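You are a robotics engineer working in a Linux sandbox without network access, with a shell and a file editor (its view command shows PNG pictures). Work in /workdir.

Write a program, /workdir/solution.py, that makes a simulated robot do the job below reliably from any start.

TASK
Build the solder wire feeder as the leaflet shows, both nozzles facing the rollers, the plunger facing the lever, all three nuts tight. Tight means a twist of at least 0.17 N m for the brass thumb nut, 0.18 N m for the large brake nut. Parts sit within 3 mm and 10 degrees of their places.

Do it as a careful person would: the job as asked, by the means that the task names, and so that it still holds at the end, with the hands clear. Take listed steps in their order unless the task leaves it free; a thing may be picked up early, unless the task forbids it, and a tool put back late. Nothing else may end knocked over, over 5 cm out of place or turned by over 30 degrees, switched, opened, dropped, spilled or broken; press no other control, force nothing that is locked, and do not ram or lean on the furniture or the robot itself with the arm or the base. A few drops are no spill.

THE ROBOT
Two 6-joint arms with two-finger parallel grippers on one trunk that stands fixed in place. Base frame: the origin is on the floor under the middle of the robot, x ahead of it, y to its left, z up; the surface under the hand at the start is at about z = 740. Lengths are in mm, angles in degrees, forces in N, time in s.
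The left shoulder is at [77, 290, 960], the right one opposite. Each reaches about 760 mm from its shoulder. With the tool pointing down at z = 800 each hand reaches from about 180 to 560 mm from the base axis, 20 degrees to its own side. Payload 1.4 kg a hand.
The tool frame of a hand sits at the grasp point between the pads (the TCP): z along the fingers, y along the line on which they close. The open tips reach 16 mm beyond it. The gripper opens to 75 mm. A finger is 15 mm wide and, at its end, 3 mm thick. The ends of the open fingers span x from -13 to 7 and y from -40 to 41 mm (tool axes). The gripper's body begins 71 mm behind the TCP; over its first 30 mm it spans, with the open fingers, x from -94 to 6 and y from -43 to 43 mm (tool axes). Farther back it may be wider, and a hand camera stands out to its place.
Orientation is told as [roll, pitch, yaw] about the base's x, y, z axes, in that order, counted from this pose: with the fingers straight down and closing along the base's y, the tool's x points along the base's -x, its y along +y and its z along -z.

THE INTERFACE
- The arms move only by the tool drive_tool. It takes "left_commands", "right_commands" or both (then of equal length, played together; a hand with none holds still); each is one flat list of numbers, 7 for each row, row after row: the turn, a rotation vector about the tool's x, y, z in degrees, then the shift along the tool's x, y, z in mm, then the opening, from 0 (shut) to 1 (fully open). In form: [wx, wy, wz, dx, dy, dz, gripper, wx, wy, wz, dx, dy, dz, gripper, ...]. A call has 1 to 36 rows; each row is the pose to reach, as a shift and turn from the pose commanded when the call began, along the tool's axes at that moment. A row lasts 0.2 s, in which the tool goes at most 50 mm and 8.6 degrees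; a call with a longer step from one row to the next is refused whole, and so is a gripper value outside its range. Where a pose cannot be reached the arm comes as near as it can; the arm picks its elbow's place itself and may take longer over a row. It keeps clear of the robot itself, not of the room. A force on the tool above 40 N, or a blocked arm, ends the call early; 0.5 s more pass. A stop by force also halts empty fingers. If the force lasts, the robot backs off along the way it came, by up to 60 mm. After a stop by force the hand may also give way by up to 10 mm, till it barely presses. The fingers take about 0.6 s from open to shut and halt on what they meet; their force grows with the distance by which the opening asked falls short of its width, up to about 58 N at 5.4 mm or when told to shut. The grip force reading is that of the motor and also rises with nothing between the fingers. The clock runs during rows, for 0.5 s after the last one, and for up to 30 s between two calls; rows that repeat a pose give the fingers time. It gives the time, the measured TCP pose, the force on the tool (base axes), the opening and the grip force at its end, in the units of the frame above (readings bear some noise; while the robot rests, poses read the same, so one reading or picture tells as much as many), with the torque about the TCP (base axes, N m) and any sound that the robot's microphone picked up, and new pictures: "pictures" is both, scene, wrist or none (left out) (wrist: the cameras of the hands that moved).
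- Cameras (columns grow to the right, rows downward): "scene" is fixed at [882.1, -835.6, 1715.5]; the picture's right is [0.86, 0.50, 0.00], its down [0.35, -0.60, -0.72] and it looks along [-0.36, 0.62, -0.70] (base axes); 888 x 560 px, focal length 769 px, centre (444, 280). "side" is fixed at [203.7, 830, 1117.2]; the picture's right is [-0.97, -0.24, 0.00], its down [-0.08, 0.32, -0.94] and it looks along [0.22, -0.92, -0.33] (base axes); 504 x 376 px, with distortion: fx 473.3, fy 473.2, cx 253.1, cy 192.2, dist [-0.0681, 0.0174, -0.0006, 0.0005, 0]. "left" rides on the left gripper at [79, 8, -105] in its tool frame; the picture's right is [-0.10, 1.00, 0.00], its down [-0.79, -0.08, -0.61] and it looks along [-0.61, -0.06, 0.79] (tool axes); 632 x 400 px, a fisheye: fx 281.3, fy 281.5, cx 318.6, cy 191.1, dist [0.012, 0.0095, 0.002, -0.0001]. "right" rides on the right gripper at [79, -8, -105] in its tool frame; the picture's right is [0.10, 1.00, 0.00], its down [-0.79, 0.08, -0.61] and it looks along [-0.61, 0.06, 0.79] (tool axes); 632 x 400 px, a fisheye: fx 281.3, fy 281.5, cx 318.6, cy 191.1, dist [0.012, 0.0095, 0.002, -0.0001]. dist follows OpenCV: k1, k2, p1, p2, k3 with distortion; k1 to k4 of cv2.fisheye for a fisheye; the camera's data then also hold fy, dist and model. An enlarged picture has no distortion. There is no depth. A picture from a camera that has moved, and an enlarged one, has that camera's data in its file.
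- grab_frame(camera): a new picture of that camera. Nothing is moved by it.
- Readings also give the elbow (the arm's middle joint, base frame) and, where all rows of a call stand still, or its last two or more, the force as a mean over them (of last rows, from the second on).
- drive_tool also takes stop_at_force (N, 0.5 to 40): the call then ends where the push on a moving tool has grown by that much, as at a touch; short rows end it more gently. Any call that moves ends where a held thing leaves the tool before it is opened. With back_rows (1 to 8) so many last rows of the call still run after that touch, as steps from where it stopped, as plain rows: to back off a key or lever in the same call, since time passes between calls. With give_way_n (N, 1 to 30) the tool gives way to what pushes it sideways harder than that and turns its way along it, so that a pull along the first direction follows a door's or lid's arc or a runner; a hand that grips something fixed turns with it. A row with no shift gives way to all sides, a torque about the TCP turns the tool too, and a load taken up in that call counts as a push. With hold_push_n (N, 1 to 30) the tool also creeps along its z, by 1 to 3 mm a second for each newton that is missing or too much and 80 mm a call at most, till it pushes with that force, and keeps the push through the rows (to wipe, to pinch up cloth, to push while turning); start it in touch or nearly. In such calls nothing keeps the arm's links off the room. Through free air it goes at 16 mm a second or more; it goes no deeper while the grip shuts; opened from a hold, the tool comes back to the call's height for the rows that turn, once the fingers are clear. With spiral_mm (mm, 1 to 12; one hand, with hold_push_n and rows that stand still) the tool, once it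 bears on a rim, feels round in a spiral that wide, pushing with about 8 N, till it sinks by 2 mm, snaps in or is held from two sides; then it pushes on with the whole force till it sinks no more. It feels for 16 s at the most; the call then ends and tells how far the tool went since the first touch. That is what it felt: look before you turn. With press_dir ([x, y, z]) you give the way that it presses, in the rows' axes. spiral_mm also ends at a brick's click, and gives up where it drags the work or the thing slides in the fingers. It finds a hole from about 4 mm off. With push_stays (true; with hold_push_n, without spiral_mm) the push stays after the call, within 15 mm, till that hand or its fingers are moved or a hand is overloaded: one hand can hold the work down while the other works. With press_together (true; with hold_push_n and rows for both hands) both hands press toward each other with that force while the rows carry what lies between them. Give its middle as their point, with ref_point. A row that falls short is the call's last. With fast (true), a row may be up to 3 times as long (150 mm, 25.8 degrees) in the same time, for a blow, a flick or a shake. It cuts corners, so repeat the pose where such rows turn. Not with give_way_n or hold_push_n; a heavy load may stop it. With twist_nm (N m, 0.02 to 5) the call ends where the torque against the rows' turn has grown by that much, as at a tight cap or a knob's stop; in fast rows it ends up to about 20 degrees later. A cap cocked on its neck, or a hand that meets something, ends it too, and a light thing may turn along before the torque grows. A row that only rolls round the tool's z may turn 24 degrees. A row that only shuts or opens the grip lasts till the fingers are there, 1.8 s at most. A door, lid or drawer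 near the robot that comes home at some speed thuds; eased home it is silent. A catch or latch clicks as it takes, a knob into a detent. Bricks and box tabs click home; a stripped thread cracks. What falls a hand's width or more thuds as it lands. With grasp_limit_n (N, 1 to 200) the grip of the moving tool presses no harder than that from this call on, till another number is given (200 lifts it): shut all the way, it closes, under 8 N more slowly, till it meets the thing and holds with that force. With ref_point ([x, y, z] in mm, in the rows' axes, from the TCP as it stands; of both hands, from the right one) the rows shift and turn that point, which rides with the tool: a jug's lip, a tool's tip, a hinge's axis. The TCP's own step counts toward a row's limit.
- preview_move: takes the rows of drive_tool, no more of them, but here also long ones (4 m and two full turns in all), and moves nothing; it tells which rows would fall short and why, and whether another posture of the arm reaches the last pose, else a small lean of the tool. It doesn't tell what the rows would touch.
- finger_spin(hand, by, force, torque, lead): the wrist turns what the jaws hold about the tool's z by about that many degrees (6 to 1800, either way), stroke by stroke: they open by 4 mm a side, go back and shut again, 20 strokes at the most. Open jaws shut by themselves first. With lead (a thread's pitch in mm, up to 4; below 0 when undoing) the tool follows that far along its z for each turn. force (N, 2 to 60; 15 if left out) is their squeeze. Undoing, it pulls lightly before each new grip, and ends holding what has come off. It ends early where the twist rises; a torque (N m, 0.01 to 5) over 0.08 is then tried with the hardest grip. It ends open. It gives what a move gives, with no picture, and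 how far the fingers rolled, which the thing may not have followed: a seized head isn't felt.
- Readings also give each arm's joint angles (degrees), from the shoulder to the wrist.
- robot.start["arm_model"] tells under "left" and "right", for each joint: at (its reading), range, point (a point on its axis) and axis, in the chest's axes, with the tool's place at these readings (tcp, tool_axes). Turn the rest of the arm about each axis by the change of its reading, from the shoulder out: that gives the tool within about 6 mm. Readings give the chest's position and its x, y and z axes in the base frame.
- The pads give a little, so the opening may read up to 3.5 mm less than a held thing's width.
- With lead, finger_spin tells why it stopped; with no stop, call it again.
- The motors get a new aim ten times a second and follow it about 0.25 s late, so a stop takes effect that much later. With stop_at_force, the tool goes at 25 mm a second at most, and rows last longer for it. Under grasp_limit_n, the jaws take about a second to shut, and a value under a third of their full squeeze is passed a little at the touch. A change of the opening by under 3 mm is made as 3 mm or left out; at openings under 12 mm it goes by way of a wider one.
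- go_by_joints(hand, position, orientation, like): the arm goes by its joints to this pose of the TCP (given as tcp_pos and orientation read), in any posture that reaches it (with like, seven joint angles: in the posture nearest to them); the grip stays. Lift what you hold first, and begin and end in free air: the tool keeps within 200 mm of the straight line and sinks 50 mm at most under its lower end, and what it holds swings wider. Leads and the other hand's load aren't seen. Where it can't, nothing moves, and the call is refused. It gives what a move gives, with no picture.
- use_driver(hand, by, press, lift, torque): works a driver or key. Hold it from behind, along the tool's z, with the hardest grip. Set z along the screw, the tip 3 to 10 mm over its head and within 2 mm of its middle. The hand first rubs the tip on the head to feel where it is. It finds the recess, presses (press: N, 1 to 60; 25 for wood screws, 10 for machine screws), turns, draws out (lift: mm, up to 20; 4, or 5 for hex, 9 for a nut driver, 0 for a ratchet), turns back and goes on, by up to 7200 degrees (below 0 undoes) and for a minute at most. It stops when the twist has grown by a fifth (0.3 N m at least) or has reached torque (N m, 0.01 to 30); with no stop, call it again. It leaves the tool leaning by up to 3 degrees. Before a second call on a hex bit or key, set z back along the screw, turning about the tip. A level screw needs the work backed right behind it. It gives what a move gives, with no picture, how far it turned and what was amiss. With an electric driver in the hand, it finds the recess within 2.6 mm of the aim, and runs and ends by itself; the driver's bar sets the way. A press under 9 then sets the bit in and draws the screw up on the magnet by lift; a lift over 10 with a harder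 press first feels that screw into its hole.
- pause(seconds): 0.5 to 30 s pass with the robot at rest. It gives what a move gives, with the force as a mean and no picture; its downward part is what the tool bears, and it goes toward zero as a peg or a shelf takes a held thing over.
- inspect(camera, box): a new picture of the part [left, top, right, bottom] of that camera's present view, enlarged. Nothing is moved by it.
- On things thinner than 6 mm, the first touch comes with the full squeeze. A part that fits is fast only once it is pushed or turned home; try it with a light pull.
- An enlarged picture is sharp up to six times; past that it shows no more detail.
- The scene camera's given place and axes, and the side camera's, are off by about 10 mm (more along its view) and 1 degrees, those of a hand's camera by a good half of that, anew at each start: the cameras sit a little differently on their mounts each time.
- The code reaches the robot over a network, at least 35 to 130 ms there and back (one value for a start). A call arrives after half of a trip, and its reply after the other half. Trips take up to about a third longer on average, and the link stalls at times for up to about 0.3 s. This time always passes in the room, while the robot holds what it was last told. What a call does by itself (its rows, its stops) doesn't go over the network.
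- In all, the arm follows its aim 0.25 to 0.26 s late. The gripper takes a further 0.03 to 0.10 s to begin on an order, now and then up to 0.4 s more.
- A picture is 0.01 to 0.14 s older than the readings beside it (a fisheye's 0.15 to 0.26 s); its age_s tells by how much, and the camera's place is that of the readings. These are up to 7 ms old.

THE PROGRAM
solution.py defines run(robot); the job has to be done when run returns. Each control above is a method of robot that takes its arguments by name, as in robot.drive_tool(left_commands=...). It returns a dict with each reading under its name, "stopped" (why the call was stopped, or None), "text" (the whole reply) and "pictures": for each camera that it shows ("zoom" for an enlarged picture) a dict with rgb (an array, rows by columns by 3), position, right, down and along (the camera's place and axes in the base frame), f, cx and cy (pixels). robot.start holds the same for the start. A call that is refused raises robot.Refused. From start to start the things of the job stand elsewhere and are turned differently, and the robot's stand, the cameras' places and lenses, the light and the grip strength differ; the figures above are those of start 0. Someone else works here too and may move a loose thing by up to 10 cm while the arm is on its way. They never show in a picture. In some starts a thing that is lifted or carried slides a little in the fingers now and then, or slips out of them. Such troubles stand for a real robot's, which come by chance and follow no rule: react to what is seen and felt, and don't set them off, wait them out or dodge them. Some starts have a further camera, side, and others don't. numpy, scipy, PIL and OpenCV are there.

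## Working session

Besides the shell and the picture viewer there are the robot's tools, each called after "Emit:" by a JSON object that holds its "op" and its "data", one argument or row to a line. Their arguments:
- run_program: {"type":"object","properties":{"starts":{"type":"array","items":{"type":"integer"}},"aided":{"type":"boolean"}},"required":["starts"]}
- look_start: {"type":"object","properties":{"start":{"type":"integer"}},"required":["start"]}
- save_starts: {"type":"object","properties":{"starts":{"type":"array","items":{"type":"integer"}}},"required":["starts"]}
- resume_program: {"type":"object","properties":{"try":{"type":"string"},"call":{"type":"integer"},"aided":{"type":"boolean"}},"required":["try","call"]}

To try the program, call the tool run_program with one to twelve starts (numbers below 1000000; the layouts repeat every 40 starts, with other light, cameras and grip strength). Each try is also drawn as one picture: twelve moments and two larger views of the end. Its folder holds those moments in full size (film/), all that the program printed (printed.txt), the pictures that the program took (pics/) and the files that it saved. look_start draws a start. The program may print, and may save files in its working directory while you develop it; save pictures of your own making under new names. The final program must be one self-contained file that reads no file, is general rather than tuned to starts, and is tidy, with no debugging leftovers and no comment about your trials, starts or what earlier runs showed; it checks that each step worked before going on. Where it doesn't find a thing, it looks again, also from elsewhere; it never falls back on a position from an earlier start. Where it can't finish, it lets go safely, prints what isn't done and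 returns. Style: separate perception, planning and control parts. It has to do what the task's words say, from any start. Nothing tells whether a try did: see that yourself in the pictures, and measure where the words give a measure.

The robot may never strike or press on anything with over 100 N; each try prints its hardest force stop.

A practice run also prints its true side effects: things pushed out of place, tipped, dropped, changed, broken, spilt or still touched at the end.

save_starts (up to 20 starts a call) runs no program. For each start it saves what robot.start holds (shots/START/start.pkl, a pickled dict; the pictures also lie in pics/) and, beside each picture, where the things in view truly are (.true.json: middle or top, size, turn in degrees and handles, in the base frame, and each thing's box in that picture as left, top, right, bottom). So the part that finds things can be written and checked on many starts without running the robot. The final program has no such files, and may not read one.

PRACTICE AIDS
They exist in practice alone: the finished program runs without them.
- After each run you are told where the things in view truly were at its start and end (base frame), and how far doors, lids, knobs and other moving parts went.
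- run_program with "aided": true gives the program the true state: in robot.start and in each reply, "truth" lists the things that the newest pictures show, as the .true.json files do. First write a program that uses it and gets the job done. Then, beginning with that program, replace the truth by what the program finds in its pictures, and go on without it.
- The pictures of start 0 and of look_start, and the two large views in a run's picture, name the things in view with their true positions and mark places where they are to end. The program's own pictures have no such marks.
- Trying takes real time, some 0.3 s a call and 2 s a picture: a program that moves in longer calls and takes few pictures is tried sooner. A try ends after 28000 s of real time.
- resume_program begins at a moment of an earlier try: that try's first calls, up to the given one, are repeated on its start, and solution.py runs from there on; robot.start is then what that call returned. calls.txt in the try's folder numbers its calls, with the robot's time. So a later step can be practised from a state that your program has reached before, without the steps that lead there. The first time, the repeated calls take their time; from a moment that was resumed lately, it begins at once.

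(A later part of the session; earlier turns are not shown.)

```bash
cd /workdir && cat src/c_kinematics.py src/d_edges.py
```

```text
# =============================================================================
# Kinematics of an arm; all functions take many postures at once
# =============================================================================

DOWN = np.diag([-1.0, 1.0, -1.0, 1.0])
UPPER_ARM, FOREARM, WRIST, HAND = 264.0, (-60, 0, 245), 74.73, (43.75, 0, 165.8)
STRAIGHT = np.degrees(np.arctan2(-FOREARM[0], FOREARM[2]))
LOWEST = np.array([-140, -80, STRAIGHT + 13, -86, 6, -116])
HIGHEST = np.array([165, 110, 165, 86, 174, 116])
FRICTION_LAG = np.array([0.08, 0.24, 0.14, 0.46, 0.52, 0.53])
BACKLASH = np.array([0.15, 0.03, 0.02, 0.03, 0.1, 0.06])


def shoulder(side):
    return np.array([59.76, 300.0 * side, 960.28])


def bearing(side, point):
    x, y = point[:2] - shoulder(side)[:2]
    return np.degrees(np.arctan2(y, x))


def pointing(yaw, tilt):
    """The tool's orientation, its fingers tilted from the vertical toward the heading yaw."""
    return rot_z(yaw) @ rot_y(-tilt) @ DOWN


def forward(side, joints):
    q = np.moveaxis(joints, -1, 0)
    return (shift(*shoulder(side)) @ rot_z(-side * q[0]) @ shift(20) @ rot_y(q[1]) @ shift(z=UPPER_ARM)
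            @ rot_y(q[2]) @ shift(*FOREARM) @ rot_y(q[3]) @ shift(z=WRIST)
            @ rot_x(side * (90 - q[4])) @ rot_z(-side * q[5]) @ shift(*HAND))


def inverse(side, tools, offsets=None):
    """Joint angles for tool poses. Given the joints' offsets from their readings, they stop at the limits."""
    def angle(y, x):
        return np.degrees(np.arctan2(y, x))

    lowest, highest = (LOWEST - 13, HIGHEST + 13) if offsets is None else (LOWEST + offsets, HIGHEST + offsets)
    x, y, z = np.moveaxis(tools[..., :3, 3] - tools[..., :3, :3] @ HAND - shoulder(side), -1, 0)
    heading = angle(y, x)
    axes = rot_z(-heading) @ tools
    pitch = angle(axes[..., 0, 2], axes[..., 2, 2]) % 360
    axes = rot_y(-pitch) @ axes
    out = np.hypot(x, y) - 20 - WRIST * np.sin(np.radians(pitch))
    up = z - WRIST * np.cos(np.radians(pitch))
    fore = norm(FOREARM)
    cosine = (out ** 2 + up ** 2 - UPPER_ARM ** 2 - fore ** 2) / (2 * UPPER_ARM * fore)
    bend = np.arccos(np.clip(cosine, -1, np.cos(np.radians(lowest[2] - STRAIGHT))))
    lean = angle(out, up) - angle(fore * np.sin(bend), UPPER_ARM + fore * np.cos(bend))
    elbow = np.degrees(bend) + STRAIGHT
    joints = (-side * heading, lean, elbow, pitch - lean - elbow,
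              90 - side * angle(-axes[..., 1, 2], axes[..., 2, 2]), -side * angle(-axes[..., 0, 1], axes[..., 0, 0]))
    return np.clip(np.stack(joints, -1), lowest, highest)


def joint_room(joints):
    """Degrees left before the nearest limit."""
    return np.minimum(joints - LOWEST, HIGHEST - joints).min(-1)


def sag(joints):
    """How far the arm's weight bends the joints beyond their readings."""
    q = np.radians(np.moveaxis(joints, -1, 0))
    pitch, none = q[1] + q[2] + q[3], 0 * q[0]
    return np.stack([none, 0.34 * np.sin(q[1]), none, 0.44 * np.sin(pitch), -0.2 * np.cos(q[4]) * np.cos(pitch), none], -1)
# =============================================================================
# Perception: fitting the edges of known shapes to pictures
# =============================================================================

class Picture:
    """An undistorted picture; poses given to it are in the camera's frame."""

    DIRECTIONS = 8

    def __init__(self, data):
        self.rgb = np.asarray(data["rgb"])
        self.smooth = cv2.GaussianBlur(self.rgb.astype(np.float32), (0, 0), 0.7)
        self.f = data["f"]
        self.centre = np.array([data["cx"], data["cy"]]) - 0.5
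        self.size = np.array(self.rgb.shape[1::-1])

    def project(self, points):
        return self.f * points[..., :2] / np.maximum(points[..., 2:], 1.0) + self.centre

    def rays(self, pixels):
        flat = (np.asarray(pixels, float) - self.centre) / self.f
        return np.concatenate([flat, np.ones_like(flat[..., :1])], axis=-1)

    def shows(self, pixels, border=3):
        return ((pixels > border) & (pixels < self.size - 1 - border)).all(-1)

    def colours(self, pixels):
        return cv2.remap(self.smooth, pixels.astype(np.float32), None, cv2.INTER_LINEAR,
                         borderMode=cv2.BORDER_REPLICATE)

    def cells(self, pixels):
        whole = np.clip(np.rint(pixels), 0, self.size - 1).astype(int)
        return whole[..., 1], whole[..., 0]

    @cached_property
    def hsv(self):
        return cv2.cvtColor(cv2.blur(self.smooth, (3, 3)) / 255, cv2.COLOR_RGB2HSV)

    def has_colour(self, pixels, colour):
        (low, high), hsv = np.transpose(colour), self.hsv[self.cells(pixels)]
        hsv[..., 0] = (hsv[..., 0] - low[0]) % 360 + low[0]
        return ((hsv >= low) & (hsv <= high + 1e-3)).all(-1) & self.shows(pixels)

    @cached_property
    def edge_map(self):
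        """For each direction and pixel, the nearest edge pixel of about that direction."""
        soft = cv2.GaussianBlur(self.smooth, (0, 0), 0.8)
        dx, dy = (cv2.Sobel(soft, cv2.CV_32F, *order) for order in ((1, 0), (0, 1)))
        level = max(22.0, 4.0 * np.median(np.hypot(dx, dy)[::4, ::4]))
        rows, columns = np.nonzero(cv2.Canny(dx.astype(np.int16), dy.astype(np.int16), level, 1.7 * level, None, True))
        dx, dy = dx[rows, columns], dy[rows, columns]
        heading = np.degrees(np.arctan2(2 * (dx * dy).sum(1), (dx * dx - dy * dy).sum(1))) / 2 + 90
        nearest = np.empty((self.DIRECTIONS, *self.rgb.shape[:2], 2), np.int16)
        for k in range(self.DIRECTIONS):
            chosen = np.abs(wrap(heading - k * 180 / self.DIRECTIONS, 180)) < 21
            blank = np.ones(self.rgb.shape[:2], np.uint8)
            blank[rows[chosen], columns[chosen]] = 0
            labels = cv2.distanceTransformWithLabels(blank, cv2.DIST_L2, 3, labelType=cv2.DIST_LABEL_PIXEL)[1]
            nearest[k] = np.vstack([(-999, -999), np.c_[columns, rows][chosen]]).astype(np.int16)[labels]
        return nearest

    def nearest_edge(self, pixels, along):
        direction = np.rint(np.arctan2(along[..., 1], along[..., 0]) * self.DIRECTIONS / np.pi).astype(int)
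        return self.edge_map[(direction % self.DIRECTIONS, *self.cells(pixels))]


class Outline:
    """The edge samples of a shape that one picture shows, a few pixels apart."""

    STEP = 0.5

    def __init__(self, picture, shape, pose, blockers=(), spacing=4.0, most=900):
        self.picture = picture
        eye = inv(pose)[:3, 3]
        index = shape.facing(eye)
        pixels = picture.project(apply(pose, shape.samples[index, :3]))
        ahead = picture.project(apply(pose, shape.samples[index, :3] + shape.samples[index, 3:6])) - pixels
        length = norm(ahead, axis=1) * picture.shows(pixels)
        keep = np.flatnonzero(np.diff(np.cumsum(length) // max(spacing, length.sum() / most), prepend=0) > 0)
        keep = keep[~shape.hides(eye, shape.samples[index[keep], :3], -0.06)]
        for other, other_pose, margin in blockers:
            into = inv(other_pose) @ pose
            keep = keep[~other.hides(apply(into, eye), apply(into, shape.samples[index[keep], :3]), margin)]
        self.index = index[keep]
        self.points = shape.samples[self.index, :3]
        self.weight = shape.samples[self.index, 13]
        self.pixels = pixels[keep]
        self.along = ahead[keep] / length[keep, None]
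        self.normal = self.along[:, ::-1] * (1, -1)

    def __len__(self):
        return len(self.index)

    def contrast(self, reach):
        """Offsets along the normals, and how clear an edge of the right direction lies at each."""
        offsets = np.arange(-np.ceil(reach) - 1.5, np.ceil(reach) + 1.6, self.STEP)
        line = self.pixels[:, None] + offsets[:, None] * self.normal[:, None]
        before, middle, after = (self.picture.colours(line + k * self.along[:, None]) for k in (-1.5, 0, 1.5))
        mean = (before + middle + after) / 3
        across = norm(mean[:, 2:] - mean[:, :-2], axis=2)
        lengthwise = norm(after - before, axis=2)[:, 1:-1] / 3
        return offsets[1:-1], np.maximum(across - lengthwise, 0)

    def match(self, spread):
        """Find the likeliest edge near each sample, given their spread in pixels."""
        offsets, contrast = self.contrast(2.5 * spread)
        low, mid, high = contrast[:, :-2], contrast[:, 1:-1], contrast[:, 2:]
        offsets = offsets[1:-1]
        wide = cv2.dilate(contrast, np.ones((1, 11), np.uint8))[:, 1:-1]
        peak = (mid > low) & (mid >= high) & (mid > 2.0) & (mid > 0.45 * wide)
        peak &= np.abs(offsets) <= 2.5 * spread
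        score = peak * mid / (mid + 15) * np.exp(-0.5 * (offsets / spread) ** 2)
        best = score.argmax(1)
        low, mid, high, found = (a[np.arange(len(best)), best] for a in (low, mid, high, peak))
        fraction = 0.5 * (low - high) / np.minimum(low - 2 * mid + high, -1e-6)
        self.edge = self.pixels + (found * (offsets[best] + self.STEP * fraction))[:, None] * self.normal
        self.trust = found * mid ** 2 / (mid ** 2 + 30)

    def misfit(self, pose):
        return ((self.edge - self.picture.project(apply(pose, self.points))) * self.normal).sum(1)

    def slopes(self, pose):
        """Pixels that each sample moves along its normal for a twist in the shape's frame."""
        p = apply(pose, self.points)
        inward = -(self.normal * p[..., :2]).sum(-1, keepdims=True) / p[..., 2:]
        pull = np.concatenate([self.normal + 0 * inward, inward], -1) * self.picture.f / p[..., 2:] @ pose[..., :3, :3]
        return np.concatenate([pull, np.radians(np.cross(self.points, pull))], -1)


@dataclass
class Fit:
    pose: np.ndarray
    support: float = 0.0                # share of the expected edges that were found
    count: int = 0
    evidence: float = 0.0               # edges found, less those missed
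    information: np.ndarray = None      # what the pictures alone tell about a twist from the pose,
    pull: np.ndarray = None             # as a quadratic and a linear term


def fit_edges(picture, shape, guess, doubt, blockers, pose):
    """Refine a pose that is nearly right. doubt is the guess's spread, as a covariance."""
    stiffness, scale = inv(doubt), picture.f / norm(pose[:3, 3])
    tolerance = np.hypot(1.0, 0.13 * scale)
    for reach in (0.4, 0.24, 0, 0):
        outline, spread = Outline(picture, shape, pose, blockers), np.hypot(reach * scale, 1.2 * tolerance)
        if len(outline) < 4:
            return Fit(pose)
        outline.match(spread)
        for width in (1.0, 0.6, 0.4, 0.35, 0.35):
            misfit, slopes = outline.misfit(pose), outline.slopes(pose)
            weight = outline.trust * outline.weight / (1 + (misfit / (width * spread)) ** 2) ** 1.5 / (0.5 + 0.4 * spread) ** 2
            information, pull = slopes.T @ (slopes * weight[:, None]), slopes.T @ (weight * misfit)
            change = np.linalg.solve(information + stiffness, pull - stiffness @ to_twist(inv(guess) @ pose))
            pose = pose @ from_twist(change)
    agrees = (np.abs(misfit) < tolerance) & (outline.trust > 0.2)
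    return Fit(pose, np.average(agrees, weights=outline.weight), agrees.sum(), outline.weight @ (2 * agrees - 1),
               information, pull - information @ change)


def snap(picture, shape, guess, doubt, blockers, tries):
    """Draw many poses around a guess onto the nearest edges. Gives their scores and the poses."""
    outline = Outline(picture, shape, guess, blockers, 2.0, 80 + 15 * len(shape.solids))
    if len(outline) < 12:
        return np.zeros(1), guess[None]
    twists = np.random.default_rng(0).multivariate_normal(np.zeros(6), doubt, tries, method="cholesky")
    twists[0] = 0
    poses, stiffness = guess @ from_twist(twists), inv(doubt)
    fine = 1.0 + 0.2 * picture.f / norm(guess[:3, 3])
    coarse = max(0.04 * norm(np.ptp(outline.pixels, axis=0)), 2 * fine)
    for width in np.geomspace(coarse, fine, 9):
        pixels = picture.project(apply(poses, outline.points))
        gap = picture.nearest_edge(pixels, outline.along) - pixels
        weight = outline.weight / (1 + (gap * gap).sum(-1) / width ** 2) ** 2 / width ** 2
        slopes = outline.slopes(poses)
        weighted = (slopes * weight[..., None]).swapaxes(1, 2)
        pull = weighted @ (gap * outline.normal).sum(-1, keepdims=True) - stiffness @ twists[..., None]
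        poses = poses @ from_twist(np.linalg.solve(weighted @ slopes + stiffness, pull)[..., 0])
        twists = to_twist(inv(guess) @ poses)
    pixels = picture.project(apply(poses, outline.points))
    gap = picture.nearest_edge(pixels, outline.along) - pixels
    scores = np.exp(-0.5 * (gap * gap).sum(-1) / fine ** 2) @ outline.weight / (outline.weight.sum() + 3)
    return scores - 0.002 * (twists @ stiffness * twists).sum(1), poses


def locate(picture, shape, guesses, doubt, blockers=(), tries=40):
    """The best fit of a shape near any of the guesses."""
    found = [(score, pose, guess) for guess in guesses
             for score, pose in zip(*snap(picture, shape, guess, doubt, blockers, tries))]
    found.sort(key=lambda item: -item[0])
    fits, starts = [], []
    for score, pose, guess in found:
        if len(fits) == 3 or score < found[0][0] - 0.15:
            break
        if all(norm(pose[:3, 3] - p[:3, 3]) > 2 or norm(pose[:3, :3] - p[:3, :3]) > 0.3 for p in starts):
            starts.append(pose)
            fits.append(fit_edges(picture, shape, guess, doubt, blockers, pose))
    return max(fits, key=lambda fit: fit.evidence)


def faces_back(picture, shape, pose, blockers):
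    """By how many edge points a block's picture favours the opposite direction of its nozzle or plunger."""
    ahead, back = (fit_edges(picture, shape, p, spread_of(0.4, 0.4, 1, 1), blockers, p) for p in pose @ rot_z(np.array([0, 180])))
    return back.evidence - ahead.evidence


def scan(picture, kind, plane, xs, ys, count):
    """Poses of a kind standing on a plane, best first, at which its top face matches the picture."""
    samples = kind.shape.samples
    rim = samples[(np.abs(samples[:, 2] - kind.top) < 0.01) & (np.abs(samples[:, 5]) < 0.01)]
    run = np.cumsum(norm(rim[:, 3:6], axis=1))
    rim = rim[np.searchsorted(run, np.linspace(0, run[-1], 32, endpoint=False))]
    reach = norm(rim[:, :2], axis=1).max()
    step = max(1.5, reach / 18)
    grid = np.stack(np.meshgrid(np.arange(*xs, step), np.arange(*ys, step), 0.0), -1).reshape(-1, 1, 3)
    spots = picture.project(apply(plane, grid + [(*spot, kind.top) for spot in kind.spots]))
    grid = grid[picture.has_colour(spots, kind.colour).mean(1) >= (0.5 if kind.symmetry else 0.75)]
    if not len(grid):
        return []
    yaws = np.arange(0, 180, np.degrees(1.5 * step / reach)) if kind.symmetry > 90 else [0]
    scores = []
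    for yaw in yaws:
        pixels, ahead = (picture.project(apply(plane, grid + apply(rot_z(yaw), points)))
                         for points in (rim[:, :3], rim[:, :3] + rim[:, 3:6]))
        gap = norm(picture.nearest_edge(pixels, ahead - pixels) - pixels, axis=2)
        scores.append(np.exp(-0.5 * (gap / (0.7 * step * picture.f / apply(plane, grid)[..., 2] + 0.5)) ** 2).mean(1))
    best, scores, poses = np.argmax(scores, axis=0), np.max(scores, axis=0), []
    while len(poses) < count and scores.max() > 0.35:
        k = scores.argmax()
        poses.append(shift(*grid[k, 0]) @ rot_z(yaws[best[k]]))
        scores[norm(grid[:, 0] - grid[k], axis=1) < max(8, reach / 4)] = 0
    return poses
```

```bash
cd /workdir && cat src/e_world.py
```

```text
# =============================================================================
# Perception: where the things are, and how the arms' readings err
# =============================================================================

WORKSPACE = (170, 790), (-620, 620)


class Thing:
    def __init__(self, kind, slot):
        self.kind = kind
        self.slot = slot        # its x, y, z and yaw in the world's state
        self.known = False
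        self.seat = None        # its pose on the housing, once it is fitted


class World:
    """A Kalman filter over the things' places and each arm's joint offsets and camera mount."""

    ARM_SPREAD = (0.8, 0.8, 0.8, 2.5, 2.5, 2.5, 3, 3, 6, 0.5, 0.5, 0.5)

    def __init__(self, arms):
        kinds = [BASE, TRAY, TRAY] + [step.kind for step in LEAFLET]
        self.arms = arms
        self.things = [Thing(kind, 12 * len(arms) + 4 * k + np.arange(4)) for k, kind in enumerate(kinds)]
        self.housing, self.trays, self.parts = self.things[0], self.things[1:3], self.things[3:]
        self.covariance = np.diag(np.square(self.ARM_SPREAD * len(arms) + (0.0,) * 4 * len(kinds)))
        self.state = np.zeros(len(self.covariance))
        for k, arm in enumerate(arms):
            arm.errors = self.state[12 * k:12 * k + 12]
        self.cover_rests = None
        self.ground = np.stack(np.meshgrid(*[np.arange(*span, 5.0) for span in WORKSPACE], TABLE), -1)[:, :, 0]
        self.bare = np.zeros(self.ground.shape[:2], bool)

    def pose(self, thing, state=None):
        if thing.seat is not None:
            return self.pose(self.housing, state) @ thing.seat
        x, y, z, yaw = (self.state if state is None else state)[thing.slot]
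        return shift(x, y, z) @ rot_z(yaw)

    def put(self, thing, pose, across, up, yaw):
        """Set a thing's place anew, with its spread."""
        thing.known, thing.seat = True, None
        self.state[thing.slot] = *pose[:3, 3], yaw_of(pose)
        self.covariance[thing.slot] = self.covariance[:, thing.slot] = 0
        self.loosen(thing, across, up, yaw)

    def loosen(self, thing, across, up, yaw):
        self.covariance[thing.slot, thing.slot] += np.square([across, across, up, yaw])

    def standing(self):
        return [thing for thing in self.things if thing.known and all(arm.held is not thing for arm in self.arms)]

    def blockers(self, arm, subject, housing=None):
        """All that can hide the subject from the arm's camera; housing is its pose there, if just seen."""
        view, tool = inv(arm.camera), inv(arm.mount)
        housing = view @ self.pose(self.housing) if housing is None else housing
        found = gripper_blockers(tool, arm.opening, 0.6 if subject is arm.held else 1.2)
        if arm.held not in (None, subject):
            found.append((arm.held.kind.shape, tool @ arm.grasp, 1.5))
        for thing in self.standing():
            if thing is not subject and thing.kind is not TRAY:
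                pose = view @ self.pose(thing) if thing.seat is None else housing @ thing.seat
                found.append((thing.kind.shape, pose, 1.0 if subject is self.housing else -0.7))
        return found

    def _expect(self, predict):
        """A pose that follows from the state, its slopes and its covariance."""
        guess = predict(self.state)
        slopes = to_twist(inv(guess) @ [predict(self.state + step) for step in 0.01 * np.eye(len(self.state))]).T / 0.01
        return guess, slopes, slopes @ self.covariance @ slopes.T

    def _learn(self, predict, fit, noise):
        guess, slopes, spread = self._expect(predict)
        gain = self.covariance @ slopes.T @ inv(np.eye(6) + fit.information @ (spread + noise))
        self.state += gain @ (fit.information @ to_twist(inv(guess) @ fit.pose) + fit.pull)
        self.covariance -= gain @ fit.information @ slopes @ self.covariance
        self.covariance = (self.covariance + self.covariance.T) / 2 + 1e-4 * np.eye(len(self.state))

    def _seen_by(self, arm, thing):
        return lambda state: inv(arm.camera_with(state[12 * self.arms.index(arm):][:12])) @ self.pose(thing, state)

    def _noise(self, thing, pose):
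        own = spread_of(0.6, 0.6, 0.15, 0.15) if thing is self.housing else spread_of(1.2, 1.2, 1.0, 1.0)
        return own + carried(spread_of(0.2, 0.004 * norm(pose[:3, 3]), 0.1, 0.1), pose)

    def sight_fingers(self, arm):
        """Learn from the fingers' outline how the camera sits on the hand."""
        def predict(state):
            return inv(arm.given_mount @ from_twist(state[12 * self.arms.index(arm):][6:12]))

        shape = finger_outline(arm.opening)
        guess, _, spread = self._expect(predict)
        fit = locate(arm.look(apply(guess, shape.points)), shape, [guess], 1.5 * spread, tries=300)
        if fit.support > 0.7:
            self._learn(predict, fit, spread_of(0.1, 0.1, 0.1, 0.1))
        return fit.support > 0.7

    def sight(self, arm, thing):
        """Look at a thing where it is expected. Gives its pose as this arm sees it now, or None."""
        predict, shape, picture = self._seen_by(arm, thing), thing.kind.shape, None
        for across, yaw, tries in ((0.2, 0.1, 8), (6, 4, 200)) if thing is self.housing else ((1, 2, 20), (5, 12, 150)):
            self.loosen(thing, across, 0, yaw)
            guess, _, spread = self._expect(predict)
            picture = picture or arm.look(apply(guess, shape.points), 22)
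            doubt = 2 * (spread + self._noise(thing, guess))
            fit = locate(picture, shape, [guess], doubt, self.blockers(arm, thing), tries)
            if fit.support > (0.72 if tries < 100 else 0.6) and fit.count > 40:
                self._learn(predict, fit, self._noise(thing, guess))
                return arm.camera @ fit.pose
        return None

    def sight_held(self, arm, doubt):
        """Measure how the held part sits in the fingers. Gives the picture, or None if it is not seen."""
        shape, guess = arm.held.kind.shape, inv(arm.mount) @ arm.grasp
        picture = arm.look(apply(guess, shape.points), 28)
        for spread, tries in ((doubt, 12), ((4, 0.7, 4, 2, 12, 3), 200)):
            middle = shift(*-apply(arm.grasp, (0, 0, arm.held.kind.top))) @ arm.grasp
            spread = carried(np.diag(np.square(spread)), middle) + spread_of(0, 0, 0, spread[4])
            fit = locate(picture, shape, [guess], spread, self.blockers(arm, arm.held), tries)
            if fit.support > (0.7 if tries < 100 else 0.55) and fit.count > 40:
                spin = 0 if arm.held.kind.symmetry else yaw_of(inv(guess) @ fit.pose)
                arm.grasp = arm.mount @ fit.pose @ rot_z(-spin)
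                return picture
        return None

    def sight_seated(self, arm, thing, seat, rise=3.0):
        """A part's pose on the housing, looked for at its seat and above it; None if it is not there."""
        housing = self.sight(arm, self.housing)
        if housing is None:
            return None
        housing, shape = inv(arm.camera) @ housing, thing.kind.shape
        guesses = [housing @ seat @ shift(z=z) for z in np.arange(0, rise, 4.0)]
        picture = arm.look(np.vstack([apply(guess, shape.points) for guess in guesses]), 14)
        fit = locate(picture, shape, guesses, spread_of(0.7, 2, 1.5, 2), self.blockers(arm, thing, housing), 25)
        return inv(housing) @ fit.pose if fit.support > 0.55 and fit.count > 30 else None

    def discover(self, arm, picture, wanted):
        """Search a picture for the wanted things, and check each find in a closer one."""
        for kind in dict.fromkeys(thing.kind for thing in wanted):
            floor = {BASE: DECK, TRAY: TABLE, COVER: COVER_RESTS}.get(kind, TRAY_FLOOR)
            plane = inv(arm.camera) @ shift(z=floor)
            for place in scan(picture, kind, plane, *WORKSPACE, 8):
                missing = [thing for thing in wanted if thing.kind is kind and not thing.known]
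                if missing:
                    x, y = (arm.camera @ plane @ place)[:2, 3]
                    self._confirm(arm, picture, missing[0], shift(x, y, floor) @ rot_z(yaw_of(place)))

    def _confirm(self, arm, picture, thing, place):
        kind, predict = thing.kind, self._seen_by(arm, thing)
        rivals = [other for other in self.standing() if other in (self.trays if kind is TRAY else self.parts)]
        if any(norm(self.pose(other)[:2, 3] - place[:2, 3]) < (150 if kind is TRAY else 13) for other in rivals):
            return
        self.put(thing, place, 8, 0.3 if kind in (BASE, TRAY) else 6 if kind is COVER else 2, 5)
        thing.known = False
        guess, _, spread = self._expect(predict)
        doubt, blockers = 1.5 * (spread + self._noise(thing, guess)), self.blockers(arm, thing)
        turns = rot_z(np.array({360: (0, 180), 90: (0, 18, 36, 54, 72)}.get(kind.symmetry, (0,))))
        fit = locate(picture, kind.shape, guess @ turns, doubt, blockers, 200 if kind is BASE else 30)
        if fit.support < 0.5:
            return
        closer = arm.look(apply(fit.pose, kind.shape.points), 12)
        fit = locate(closer, kind.shape, fit.pose @ turns, doubt / 2, blockers, 100 if kind is BASE else 30)
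        spots = closer.project(apply(fit.pose, [(*spot, kind.top) for spot in kind.spots]))
        whole = len(Outline(closer, kind.shape, fit.pose))
        if fit.support > 0.68 and fit.count > max(0.5 * whole, 30) and closer.has_colour(spots, kind.colour).any():
            thing.known = True
            self.state[thing.slot[3]] += yaw_of(inv(guess) @ fit.pose)
            self.loosen(thing, 100, 0, 30)
            self._learn(predict, fit, 4 * self._noise(thing, guess))
            if kind is COVER and self.cover_rests is None:
                self.cover_rests = self.pose(thing)

    def map_ground(self, arm, picture):
        """Note where the picture shows the table's own colour."""
        pixels = picture.project(apply(inv(arm.camera), self.ground))
        shown = picture.shows(pixels)
        for thing in self.standing():
            local = apply(inv(self.pose(thing)), self.ground)[..., :2]
            shown &= (np.abs(local) > thing.kind.shape.points[:, :2].max(0)).any(-1)
        if shown.any():
            colours = picture.colours(pixels) + 1
            tint = colours / colours.sum(-1, keepdims=True)
            self.bare |= shown & (norm(tint - np.median(tint[shown], axis=0), axis=-1) < 0.045)
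```

```bash
cd /workdir && cat src/f_planning.py src/g_arm.py
```

```text
# =============================================================================
# Planning: views, grips, and the way of a part to its seat
# =============================================================================

CRUISE = DECK + 85          # height of the fingertips, or of what they hold, on the way
TILTS = (0, 10, 20, 30, 38, 46)
FINGERTIP = np.array([2.0, 0.0, 16.0])


def view_pose(arm, point, distance, turn=0.0):
    """A tool pose from which the camera sees a point clear of the fingers, as steeply as the arm allows."""
    target = apply(arm.mount, distance * np.array([0, -0.32, 0.947]))
    for tilt in (0, 8, 16, 24, 32, 40):
        tool = shift(*point) @ pointing(bearing(arm.side, point) + turn, tilt) @ shift(*-target)
        tool[0, 3], tool[2, 3] = max(tool[0, 3], 230), max(tool[2, 3], CRUISE + 20)
        if arm.room_at(tool) > 1 and tool[0, 3] < 500:
            break
    return tool


def park_pose(arm):
    return shift(*shoulder(arm.side)) @ rot_z(50 * arm.side) @ shift(260, 0, 20) @ DOWN


@cache
def hand_points(opening):
    """Points on the fingers' ends, and on the rest of the hand."""
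    levels, backs, thicknesses = np.array(FINGER_SECTIONS)[::-1].T

    def finger(heights, step):
        return [(x, side * (opening / 2 + share * np.interp(z, levels, thicknesses)), z)
                for z in heights for back in [np.interp(z, levels, backs)]
                for x in np.linspace(back, 6.7, int((6.7 - back) / step) + 2) for share in (0.3, 1) for side in (1, -1)]

    palm = itertools.product(range(-94, 7, 12), range(-48, 49, 12), [-66])
    camera = itertools.product((68, 80, 92, 104), range(-24, 25, 12), (-132, -96))
    return np.array(finger(np.arange(16, -12, -3.0), 4)), np.array([*finger(range(-14, -60, -8), 10), *palm, *camera])


class Terrain:
    """A map of heights. Beyond the known things, where the leaflet stands, it rises steeply."""

    CORNER = np.array([0, -800])

    def __init__(self, world, without=None):
        patches = []
        if world.cover_rests is not None:
            patches.append((COVER_RESTS, apply(world.cover_rests, block((-52, 52), (-22, 22), (0, 1)))))
        for thing in world.standing():
            solids = [apply(world.pose(thing), solid.points) for solid in thing.kind.shape.solids]
            patches += [(TABLE if thing is without else points[:, 2].max(), points) for points in solids]
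        beyond = np.ones((1600, 1000), np.uint8)
        self._fill(beyond, np.vstack([block((0, 400), (-800, 800), (0, 1))] + [points for _, points in patches]), 0)
        heights = TABLE + 2 * np.maximum(cv2.distanceTransform(beyond, cv2.DIST_L2, 5) - 22, 0)
        floors = [apply(world.pose(tray), block((-113, 113), (-88, 88), (0, 1))) for tray in world.trays if tray.known]
        for top, points in sorted(patches, key=lambda patch: patch[0]):
            while floors and top > TABLE + TRAY.top + 1.5:
                self._fill(heights, floors.pop(), TRAY_FLOOR)
            self._fill(heights, points, top)
        self.tight, self.roomy = (cv2.dilate(heights, cv2.getStructuringElement(cv2.MORPH_ELLIPSE, (size, size)))
                                  for size in (3, 13))

    def _cells(self, points):
        return np.clip(np.rint(points[..., :2] - self.CORNER), 0, (999, 1599)).astype(np.int32)

    def _fill(self, layer, points, value):
        cv2.fillConvexPoly(layer, cv2.convexHull(self._cells(points)), float(value))

    def headroom(self, layer, points):
        cells = self._cells(points)
        return (points[..., 2] - layer[cells[..., 1], cells[..., 0]]).min(-1)

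    def hand_cost(self, tools, opening):
        """Nothing for a hand well clear of all, a little for a tight spot, infinite for a collision."""
        ends, rest = hand_points(opening)
        costs = [np.zeros(0)]
        for first in range(0, len(tools), 1000):
            low, high = (apply(tools[first:first + 1000], points) for points in (ends, rest))
            free = (self.headroom(self.tight, low) > 0.4) & (self.headroom(self.roomy, high) > 4)
            costs.append(np.where(free, np.clip(0.1 * (1 - self.headroom(self.roomy, low)), 0, 0.5), np.inf))
        return np.concatenate(costs)


@dataclass(eq=False)
class Grip:
    tool: np.ndarray            # in the part's frame
    width: float
    cost: float


def grips(width, tip, yaws=(0,), x=0.0, roll=0.0, cost=0.0):
    """Grips of one width, the fingertips at a height on the part, with every tilt of the hand."""
    return [Grip(rot_z(yaw) @ shift(x, 0, tip + 4.6 * np.sin(np.radians(tilt))) @ rot_x(roll) @ pointing(0, tilt)
                 @ shift(*-FINGERTIP), width, cost + ((tilt - 8) / 36) ** 2) for yaw in yaws for tilt in TILTS]


COVER_GRIPS = (-4, 0, 0), (0.8, 0, 0.5), (-4.6, 6, 0.3), (-4.6, -6, 0.3), (-4.6, 11, 0.9), (-4.6, -11, 0.9)
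GRIPS = {
    DRIVE: grips(28, 2.5, range(0, 90, 15)),
    LEVER: grips(13.6, 2) + grips(6, 10.5, range(0, 180, 15), cost=0.5),
    SPRING: grips(14, 10.5, (0, 180)) + grips(22, 10.5, (90, 270), cost=0.1),
    PINCH: grips(27, 2.5),
    GUIDE: grips(12, 10.5, (0, 180)) + grips(12, 13, (0, 180), cost=0.1) + grips(12, 15, (0, 180), cost=0.2),
    SLEEVE: grips(15, 11),
    COVER: [grip for x in (0, -20, -68) for tip, roll, cost in COVER_GRIPS
            for grip in grips(56, tip, x=x, roll=roll, cost=cost - x / 120)],
    BRASS_NUT: grips(25, 5),
    DISC: grips(40, 2),
    SPOOL: grips(52, 18),
    COLLAR: grips(22, 2),
    BRAKE_NUT: grips(34, 5),
}


def posture_cost(arm, terrain, tools, opening):
    """How awkward each tool pose is, with the way straight up from it; infinite where it cannot be had."""
    lifted = tools.copy()
    lifted[:, 2, 3] = np.maximum(tools[:, 2, 3] + 30, (tools[:, 2, 3] > DECK + 10) * (DECK + 88))
    room = np.minimum(arm.room_at(tools), arm.room_at(lifted))
    cost = 0.8 * np.clip(1 - room / 14, 0, 1) ** 2 + 0.2 * (arm.joints_for(tools)[:, 5] / 100) ** 2
    cost[room < 2] = np.inf
    cost[room >= 2] += terrain.hand_cost(tools[room >= 2], opening)
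    return cost


def likenesses(kind):
    """The turns that leave a part the same."""
    return rot_z(np.arange(0, 360, kind.symmetry or 10))


def alike(pose, model, kind):
    """A part's pose, turned to that one of its like poses which is nearest to the model."""
    turn = yaw_of(inv(pose) @ model)
    return pose @ rot_z(turn - wrap(turn, kind.symmetry) if kind.symmetry else turn)


def resting_places(world, terrain, thing):
    """Poses on the bare table and in the trays where a part can be set down to be taken anew."""
    kind = thing.kind
    room = cv2.distanceTransform(world.bare.astype(np.uint8), cv2.DIST_L2, 3) * 5
    spots = [spot for spot in world.ground[::8, ::8][room[::8, ::8] > 35] if 220 < spot[0] < 520 and abs(spot[1]) < 260]
    for tray in world.trays:
        if tray.known:
            spots += [(*apply(world.pose(tray), (x, y, 0))[:2], TRAY_FLOOR) for x in (-60, 0, 60) for y in (-45, 0, 45)]
    yaws = np.arange(0, kind.symmetry or 1, 30 if kind is not COVER else 15)
    places = np.array([shift(*spot) @ rot_z(yaw) for spot in spots for yaw in yaws]).reshape(-1, 4, 4)
    size = kind.shape.points[:, :2].max(0) + 8
    floor = np.array(list(itertools.product(*[np.linspace(-s, s, int(s / 4) + 2) for s in size], [1.0])))
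    return places[terrain.headroom(terrain.roomy, apply(places, floor)) > 0]


@dataclass(eq=False)
class Leg:
    """One carry of a part. Of the part's like poses, start and end are those that suit the grip."""
    arm: "Arm"
    grip: Grip
    start: np.ndarray
    end: np.ndarray
    final: bool
    cost: float


def plan_leg(world, terrain, thing, step, pose):
    """The first carry on the cheapest way of a part from a pose to its seat, by way of resting places if need be."""
    turns = likenesses(thing.kind)
    options = list(itertools.product(world.arms, GRIPS[thing.kind]))
    ends = np.array([pose, world.pose(world.housing) @ step.seat])
    leg = None
    for staged in (False, True):
        places = np.vstack([ends, resting_places(world, terrain, thing)]) if staged else ends
        poses = (places[:, None] @ turns).reshape(-1, 4, 4)
        costs = np.array([posture_cost(arm, terrain, poses @ grip.tool, grip.width + 7) + grip.cost / 2 + 1
                          for arm, grip in options]).reshape(len(options), len(places), len(turns))
        best = costs.min(2)
        to_go = np.where(np.arange(len(places)) == 1, 0, np.inf)
        for _ in range(3):
            to_go[2:] = (best + (best + to_go).min(1)[:, None]).min(0)[2:]
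        total = best[:, :1] + best + to_go
        option, place = np.unravel_index(total.argmin(), total.shape)
        if np.isfinite(total.min()):
            start, end = (places[k] @ turns[costs[option, k].argmin()] for k in (0, place))
            leg = Leg(*options[option], start, end, place == 1, total.min())
        if total.min() < 4 or np.isinf(best[:, :2]).all(0).any():
            break
    return leg


def plan_put_back(world, leg, thing):
    """Where to set down a part that sits badly in the fingers: if it can be, where it came from."""
    terrain = Terrain(world, thing)
    places = np.vstack([leg.start[None], resting_places(world, terrain, thing)])
    poses = (places[:, None] @ likenesses(thing.kind)).reshape(-1, 4, 4)
    cost = posture_cost(leg.arm, terrain, poses @ inv(leg.arm.grasp), leg.grip.width + 7)
    return poses[(cost + norm((poses - leg.start)[:, :3, 3], axis=1) / 300).argmin()]


@dataclass(eq=False)
class Pull:
    """A stroke of the shut fingers, from the tool pose start to end, that leaves a part at outcome."""
    arm: "Arm"
    start: np.ndarray
    end: np.ndarray
    outcome: np.ndarray
    cost: float


def hook_poses(arm, edge, way):
    """Tool poses at which the shut fingers, going one way, just touch the cover's top edge."""
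    tools = np.array([pointing(bearing(arm.side, edge), lean) @ rot_z(spin)
                      for lean in (20, 28, 35, 41, 46, 50) for spin in (-105, -80, -45, 0, 45, 80, 105)])
    for tool, points in zip(tools, apply(tools, hand_points(0)[0])):
        level = points[:, 2].min() + 9
        points = points[points[:, 2] <= level]
        tool[:3, 3] = edge - (*points[(points @ way).argmax(), :2], level)
    return tools


def plan_pull(world, terrain, thing, step):
    """How to swing one end of the cover toward the robot, on its rest, so that a hand can reach it."""
    pose, crowded, pulls = alike(world.pose(thing), rot_z(-90), COVER), Terrain(world), []
    for end, angle in itertools.product((1, -1), (8, 14, 20, 26)):
        outcome = pose @ shift(-35 * end) @ rot_z(-angle * end) @ shift(35 * end)
        if (abs((inv(world.cover_rests) @ outcome)[1, 3]) > 16
                or terrain.headroom(terrain.tight, apply(outcome, COVER.shape.samples[:, :3])) < -3):
            continue
        leg = plan_leg(world, terrain, thing, step, outcome)
        before, after = (apply(p, (68 * end, 28, COVER.top)) for p in (pose, outcome))
        for arm in world.arms if leg else ():
            tools = hook_poses(arm, before, after - before)
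            starts, ends = shift(*8 * pose[:3, 1]) @ tools, shift(*after - before) @ tools
            cost = posture_cost(arm, crowded, starts, 0) + posture_cost(arm, terrain, ends, 0)
            best = cost.argmin()
            if np.isfinite(cost[best]):
                pulls.append(Pull(arm, starts[best], ends[best], outcome, leg.cost + 0.8 + cost[best] / 3 + angle / 40))
    return min(pulls, key=lambda pull: pull.cost, default=None)


@dataclass(eq=False)
class Stroke:
    """How a hand turns a nut: from the nut's pose start, clockwise by span."""
    arm: "Arm"
    grip: Grip
    start: np.ndarray
    span: float


def free_turn(arm, terrain, pose, tool, opening):
    """For each 5 degrees of a clockwise turn from a pose: how much farther the hand can go on from there."""
    poses = pose @ rot_z(-np.arange(0, 360, 5))
    free = np.isfinite(posture_cost(arm, terrain, poses @ tool, opening)) & (arm.room_at(poses @ tool) > 5)
    return poses, 5 * np.array([max(np.roll(free, -k).argmin() - 1, 0) for k in range(len(free))])


def plan_stroke(world, thing, step):
    terrain, seat, strokes = Terrain(world, thing), world.pose(world.housing) @ step.seat, []
    for arm, grip in itertools.product(world.arms, GRIPS[thing.kind]):
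        poses, spans = free_turn(arm, terrain, seat, grip.tool, grip.width + 12)
        strokes.append(Stroke(arm, grip, poses[spans.argmax()], spans.max()))
    return max(strokes, key=lambda s: s.span / (1 + s.grip.cost) - norm((s.arm.tool - seat)[:3, 3]) / 30)


def swing(side, start, goal):
    """Tool poses along an arc about the shoulder, the hand turning evenly."""
    def coordinates(tool):
        x, y, z = apply(tool, np.negative(HAND)) - shoulder(side)
        heading = np.degrees(np.arctan2(y, x))
        return np.r_[heading, np.hypot(x, y), z, Rotation.from_matrix((rot_z(-heading) @ tool @ DOWN)[:3, :3]).as_euler("xyz", True)]

    def pose(heading, out, z, roll, pitch, yaw):
        return (shift(*shoulder(side)) @ rot_z(heading) @ shift(out, 0, z)
                @ rot_z(yaw) @ rot_y(pitch) @ rot_x(roll) @ DOWN @ shift(*HAND))

    first, last = coordinates(start), coordinates(goal)
    rough = np.array([pose(*row) for row in np.linspace(first, last, 11)])
    steps = to_twist(inv(rough[:-1]) @ rough[1:])
    count = int(10 * max(norm(steps[:, :3], axis=1).max() / 35, norm(steps[:, 3:], axis=1).max() / 6.3)) + 1
    return [pose(*row) for row in np.linspace(first, last, count + 1)[1:]]
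# =============================================================================
# Control: one arm
# =============================================================================

class Setback(Exception):
    """A step did not work out; it may when tried again."""


class Arm:
    """An arm with its hand camera. Poses here are true ones: the readings, corrected by what is known of their errors."""

    FULL_OPENING = 75.0
    SMALLEST_MOVE = np.array([0.04, 0.06, 0.1, 0.1, 0.1, 0.2])

    def __init__(self, robot, name):
        self.robot, self.name, self.side = robot, name, 1 if name == "left" else -1
        self.lens = robot.start["pictures"][name]
        self.errors = np.zeros(12)
        self.play = np.zeros(6)
        self.aim = self._read_pose(robot.start)
        self.aim_doubt = 1.0
        self.joints = inverse(self.side, self.aim)
        self.jaws = self.FULL_OPENING
        self.held = None
        self.grasp = np.eye(4)
        axes = np.transpose([self.lens[axis] for axis in ("right", "down", "along")])
        self.given_mount = inv(self.aim) @ make_pose(axes, self.lens["position"])
        self._read(robot.start)

    # ----- readings

    def _read_pose(self, reply):
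        turn = Rotation.from_euler("xyz", reply[f"{self.name}_orientation"], degrees=True)
        return make_pose(turn.as_matrix(), reply[f"{self.name}_tcp_pos"]) @ DOWN

    def _read(self, reply):
        self._pass_through(inverse(self.side, self._read_pose(reply)))
        self.opening = reply[f"{self.name}_opening"]
        self.force = np.array(reply[f"{self.name}_contact_force"])
        self.torque = np.array(reply[f"{self.name}_ft_torque"])

    def _pass_through(self, joints):
        self.play = np.clip(self.play + (joints - self.joints) / BACKLASH, -1, 1)
        self.joints = joints

    def tool_at(self, joints, errors=None):
        return forward(self.side, joints + sag(joints) + (self.errors if errors is None else errors)[:6])

    def camera_with(self, errors):
        return self.tool_at(self.joints - BACKLASH * self.play, errors) @ self.given_mount @ from_twist(errors[6:])

    @property
    def mount(self):
        return self.given_mount @ from_twist(self.errors[6:])

    @property
    def tool(self):
        return self.tool_at(self.joints - BACKLASH * self.play)

    @property
    def camera(self):
        return self.tool @ self.mount

    def joints_for(self, tools):
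        """The readings at which the tool truly has these poses."""
        joints = inverse(self.side, tools, self.errors[:6])
        return joints - sag(joints) - self.errors[:6]

    def room_at(self, tools):
        return joint_room(inverse(self.side, tools, self.errors[:6]) - self.errors[:6])

    # ----- camera

    def look(self, points, border=6):
        """An enlarged picture that takes in these points of the camera's frame."""
        lens = self.lens
        radius = np.maximum(norm(points[:, :2], axis=1), 1e-6)
        angle = np.arctan2(radius, points[:, 2])
        angle *= 1 + lens["dist"][0] * angle ** 2
        pixels = lens["f"] * points[:, :2] * (angle / radius)[:, None] + (lens["cx"], lens["cy"])
        rows, columns = np.shape(lens["rgb"])[:2]
        first, last = np.array([columns / 2 - 210, 0]), np.array([columns / 2 + 210, rows])
        low, high = np.clip([pixels.min(0) - border, pixels.max(0) + border], first, last)
        half = np.clip((high - low).max() / 2, 53, 170)
        middle = np.clip((low + high) / 2, first + half, last - half)
        box = [float(v) for v in np.r_[middle - half, middle + half]]
        return Picture(self.robot.inspect(camera=self.name, box=box)["pictures"]["zoom"])

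    # ----- motion

    def follow(self, path, jaws=None, rest=2, free=True, **options):
        """Drive through postures, one a row, leading each joint by its friction and backlash.

        free tells that the hand touches nothing on the way. Gives the reason for a stop, if there was one.
        """
        self.jaws = self.jaws if jaws is None else min(jaws, self.FULL_OPENING)
        motors, aims, play, links = [self.joints], [], self.play, self.joints - BACKLASH * self.play
        for joints in path:
            way = np.clip((joints - links) / self.SMALLEST_MOVE, -1, 1)
            play, links = np.where(np.abs(way) == 1, (way, joints), (play, links))
            motors.append(joints + BACKLASH * play)
            aims.append(forward(self.side, motors[-1] + FRICTION_LAG * way))
        most = 25 if options.get("fast") else 8.4
        aims = [row for a, b in zip([self.aim] + aims, aims) for row in between(a, b, 48, most)]
        self.aim_doubt += 0.1 + 0.1 * len(aims)
        for first in range(0, len(aims), 32):
            line = [self.aim] + aims[first:first + 32]
            reply = self._drive(line[1:] + [aims[-1]] * rest * (first + 32 >= len(aims)), **options)
            if reply["stopped"]:
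                self._read(reply)
                pose = self._read_pose(reply)
                self.aim = pose if "measured" in reply["stopped"] else nearest_on(line, pose)
                self.aim_doubt += 2
                return reply["stopped"]
        for joints in motors[:-1]:
            self._pass_through(joints)
        self._read(reply)
        if free and rest:
            self._trim_aim(self.joints - motors[-4:][0])
        return None

    def _trim_aim(self, moved):
        """The motors' aim wanders; what friction does not explain of their lag is put down to that."""
        aimed = inverse(self.side, self.aim)
        lag = aimed - self.joints
        lag -= np.where(np.abs(moved) > 0.15, FRICTION_LAG * np.sign(moved), np.clip(lag, -FRICTION_LAG, FRICTION_LAG))
        self.aim_doubt /= 1 + self.aim_doubt
        self.aim = forward(self.side, aimed - self.aim_doubt * lag)

    def _drive(self, aims, **stops):
        rows = np.c_[np.roll(to_twist(inv(self.aim) @ np.array(aims)), 3, axis=1),
                     np.full(len(aims), self.jaws / self.FULL_OPENING)]
        reply = self.robot.drive_tool(**{f"{self.name}_commands": rows.ravel().tolist()}, **stops)
        self.aim = aims[-1]
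        return reply

    def set_jaws(self, opening, rows=1, **options):
        self.jaws = min(opening, self.FULL_OPENING)
        self._read(self._drive([self.aim] * rows, **options))

    def glide(self, *goals, pace=8.0, **options):
        """Move the tool along straight lines, pace mm a row."""
        tools = [pose for a, b in zip([self.tool, *goals], goals) for pose in between(a, b, pace)]
        return self.follow(self.joints_for(np.array(tools)), **options)

    def settle(self, goal, tolerance, tries=3):
        """Correct the tool's place until it is near a goal."""
        for _ in range(tries):
            if norm((self.tool - goal)[:3, 3] * (1, 1, 0.7)) < tolerance:
                break
            self.glide(goal)

    def underside(self, tool):
        """Height of the lowest point of the fingers and of what they hold."""
        points = [FINGERTIP] if self.held is None else apply(self.grasp, self.held.kind.shape.points)
        return apply(tool, points)[:, 2].min()

    def travel(self, goal, **options):
        """Go up, swing over and come down to a pose."""
        tool = self.tool
        up, over = (shift(z=max(CRUISE - self.underside(pose), 0)) @ pose for pose in (tool, goal))
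        tools = between(tool, up, 18) + swing(self.side, up, over) + between(over, goal, 18) + [goal]
        stopped = self.follow(self.joints_for(np.array(tools)), **options)
        if stopped:
            raise Setback(f"the {self.name} arm was stopped on its way: {stopped}")
```

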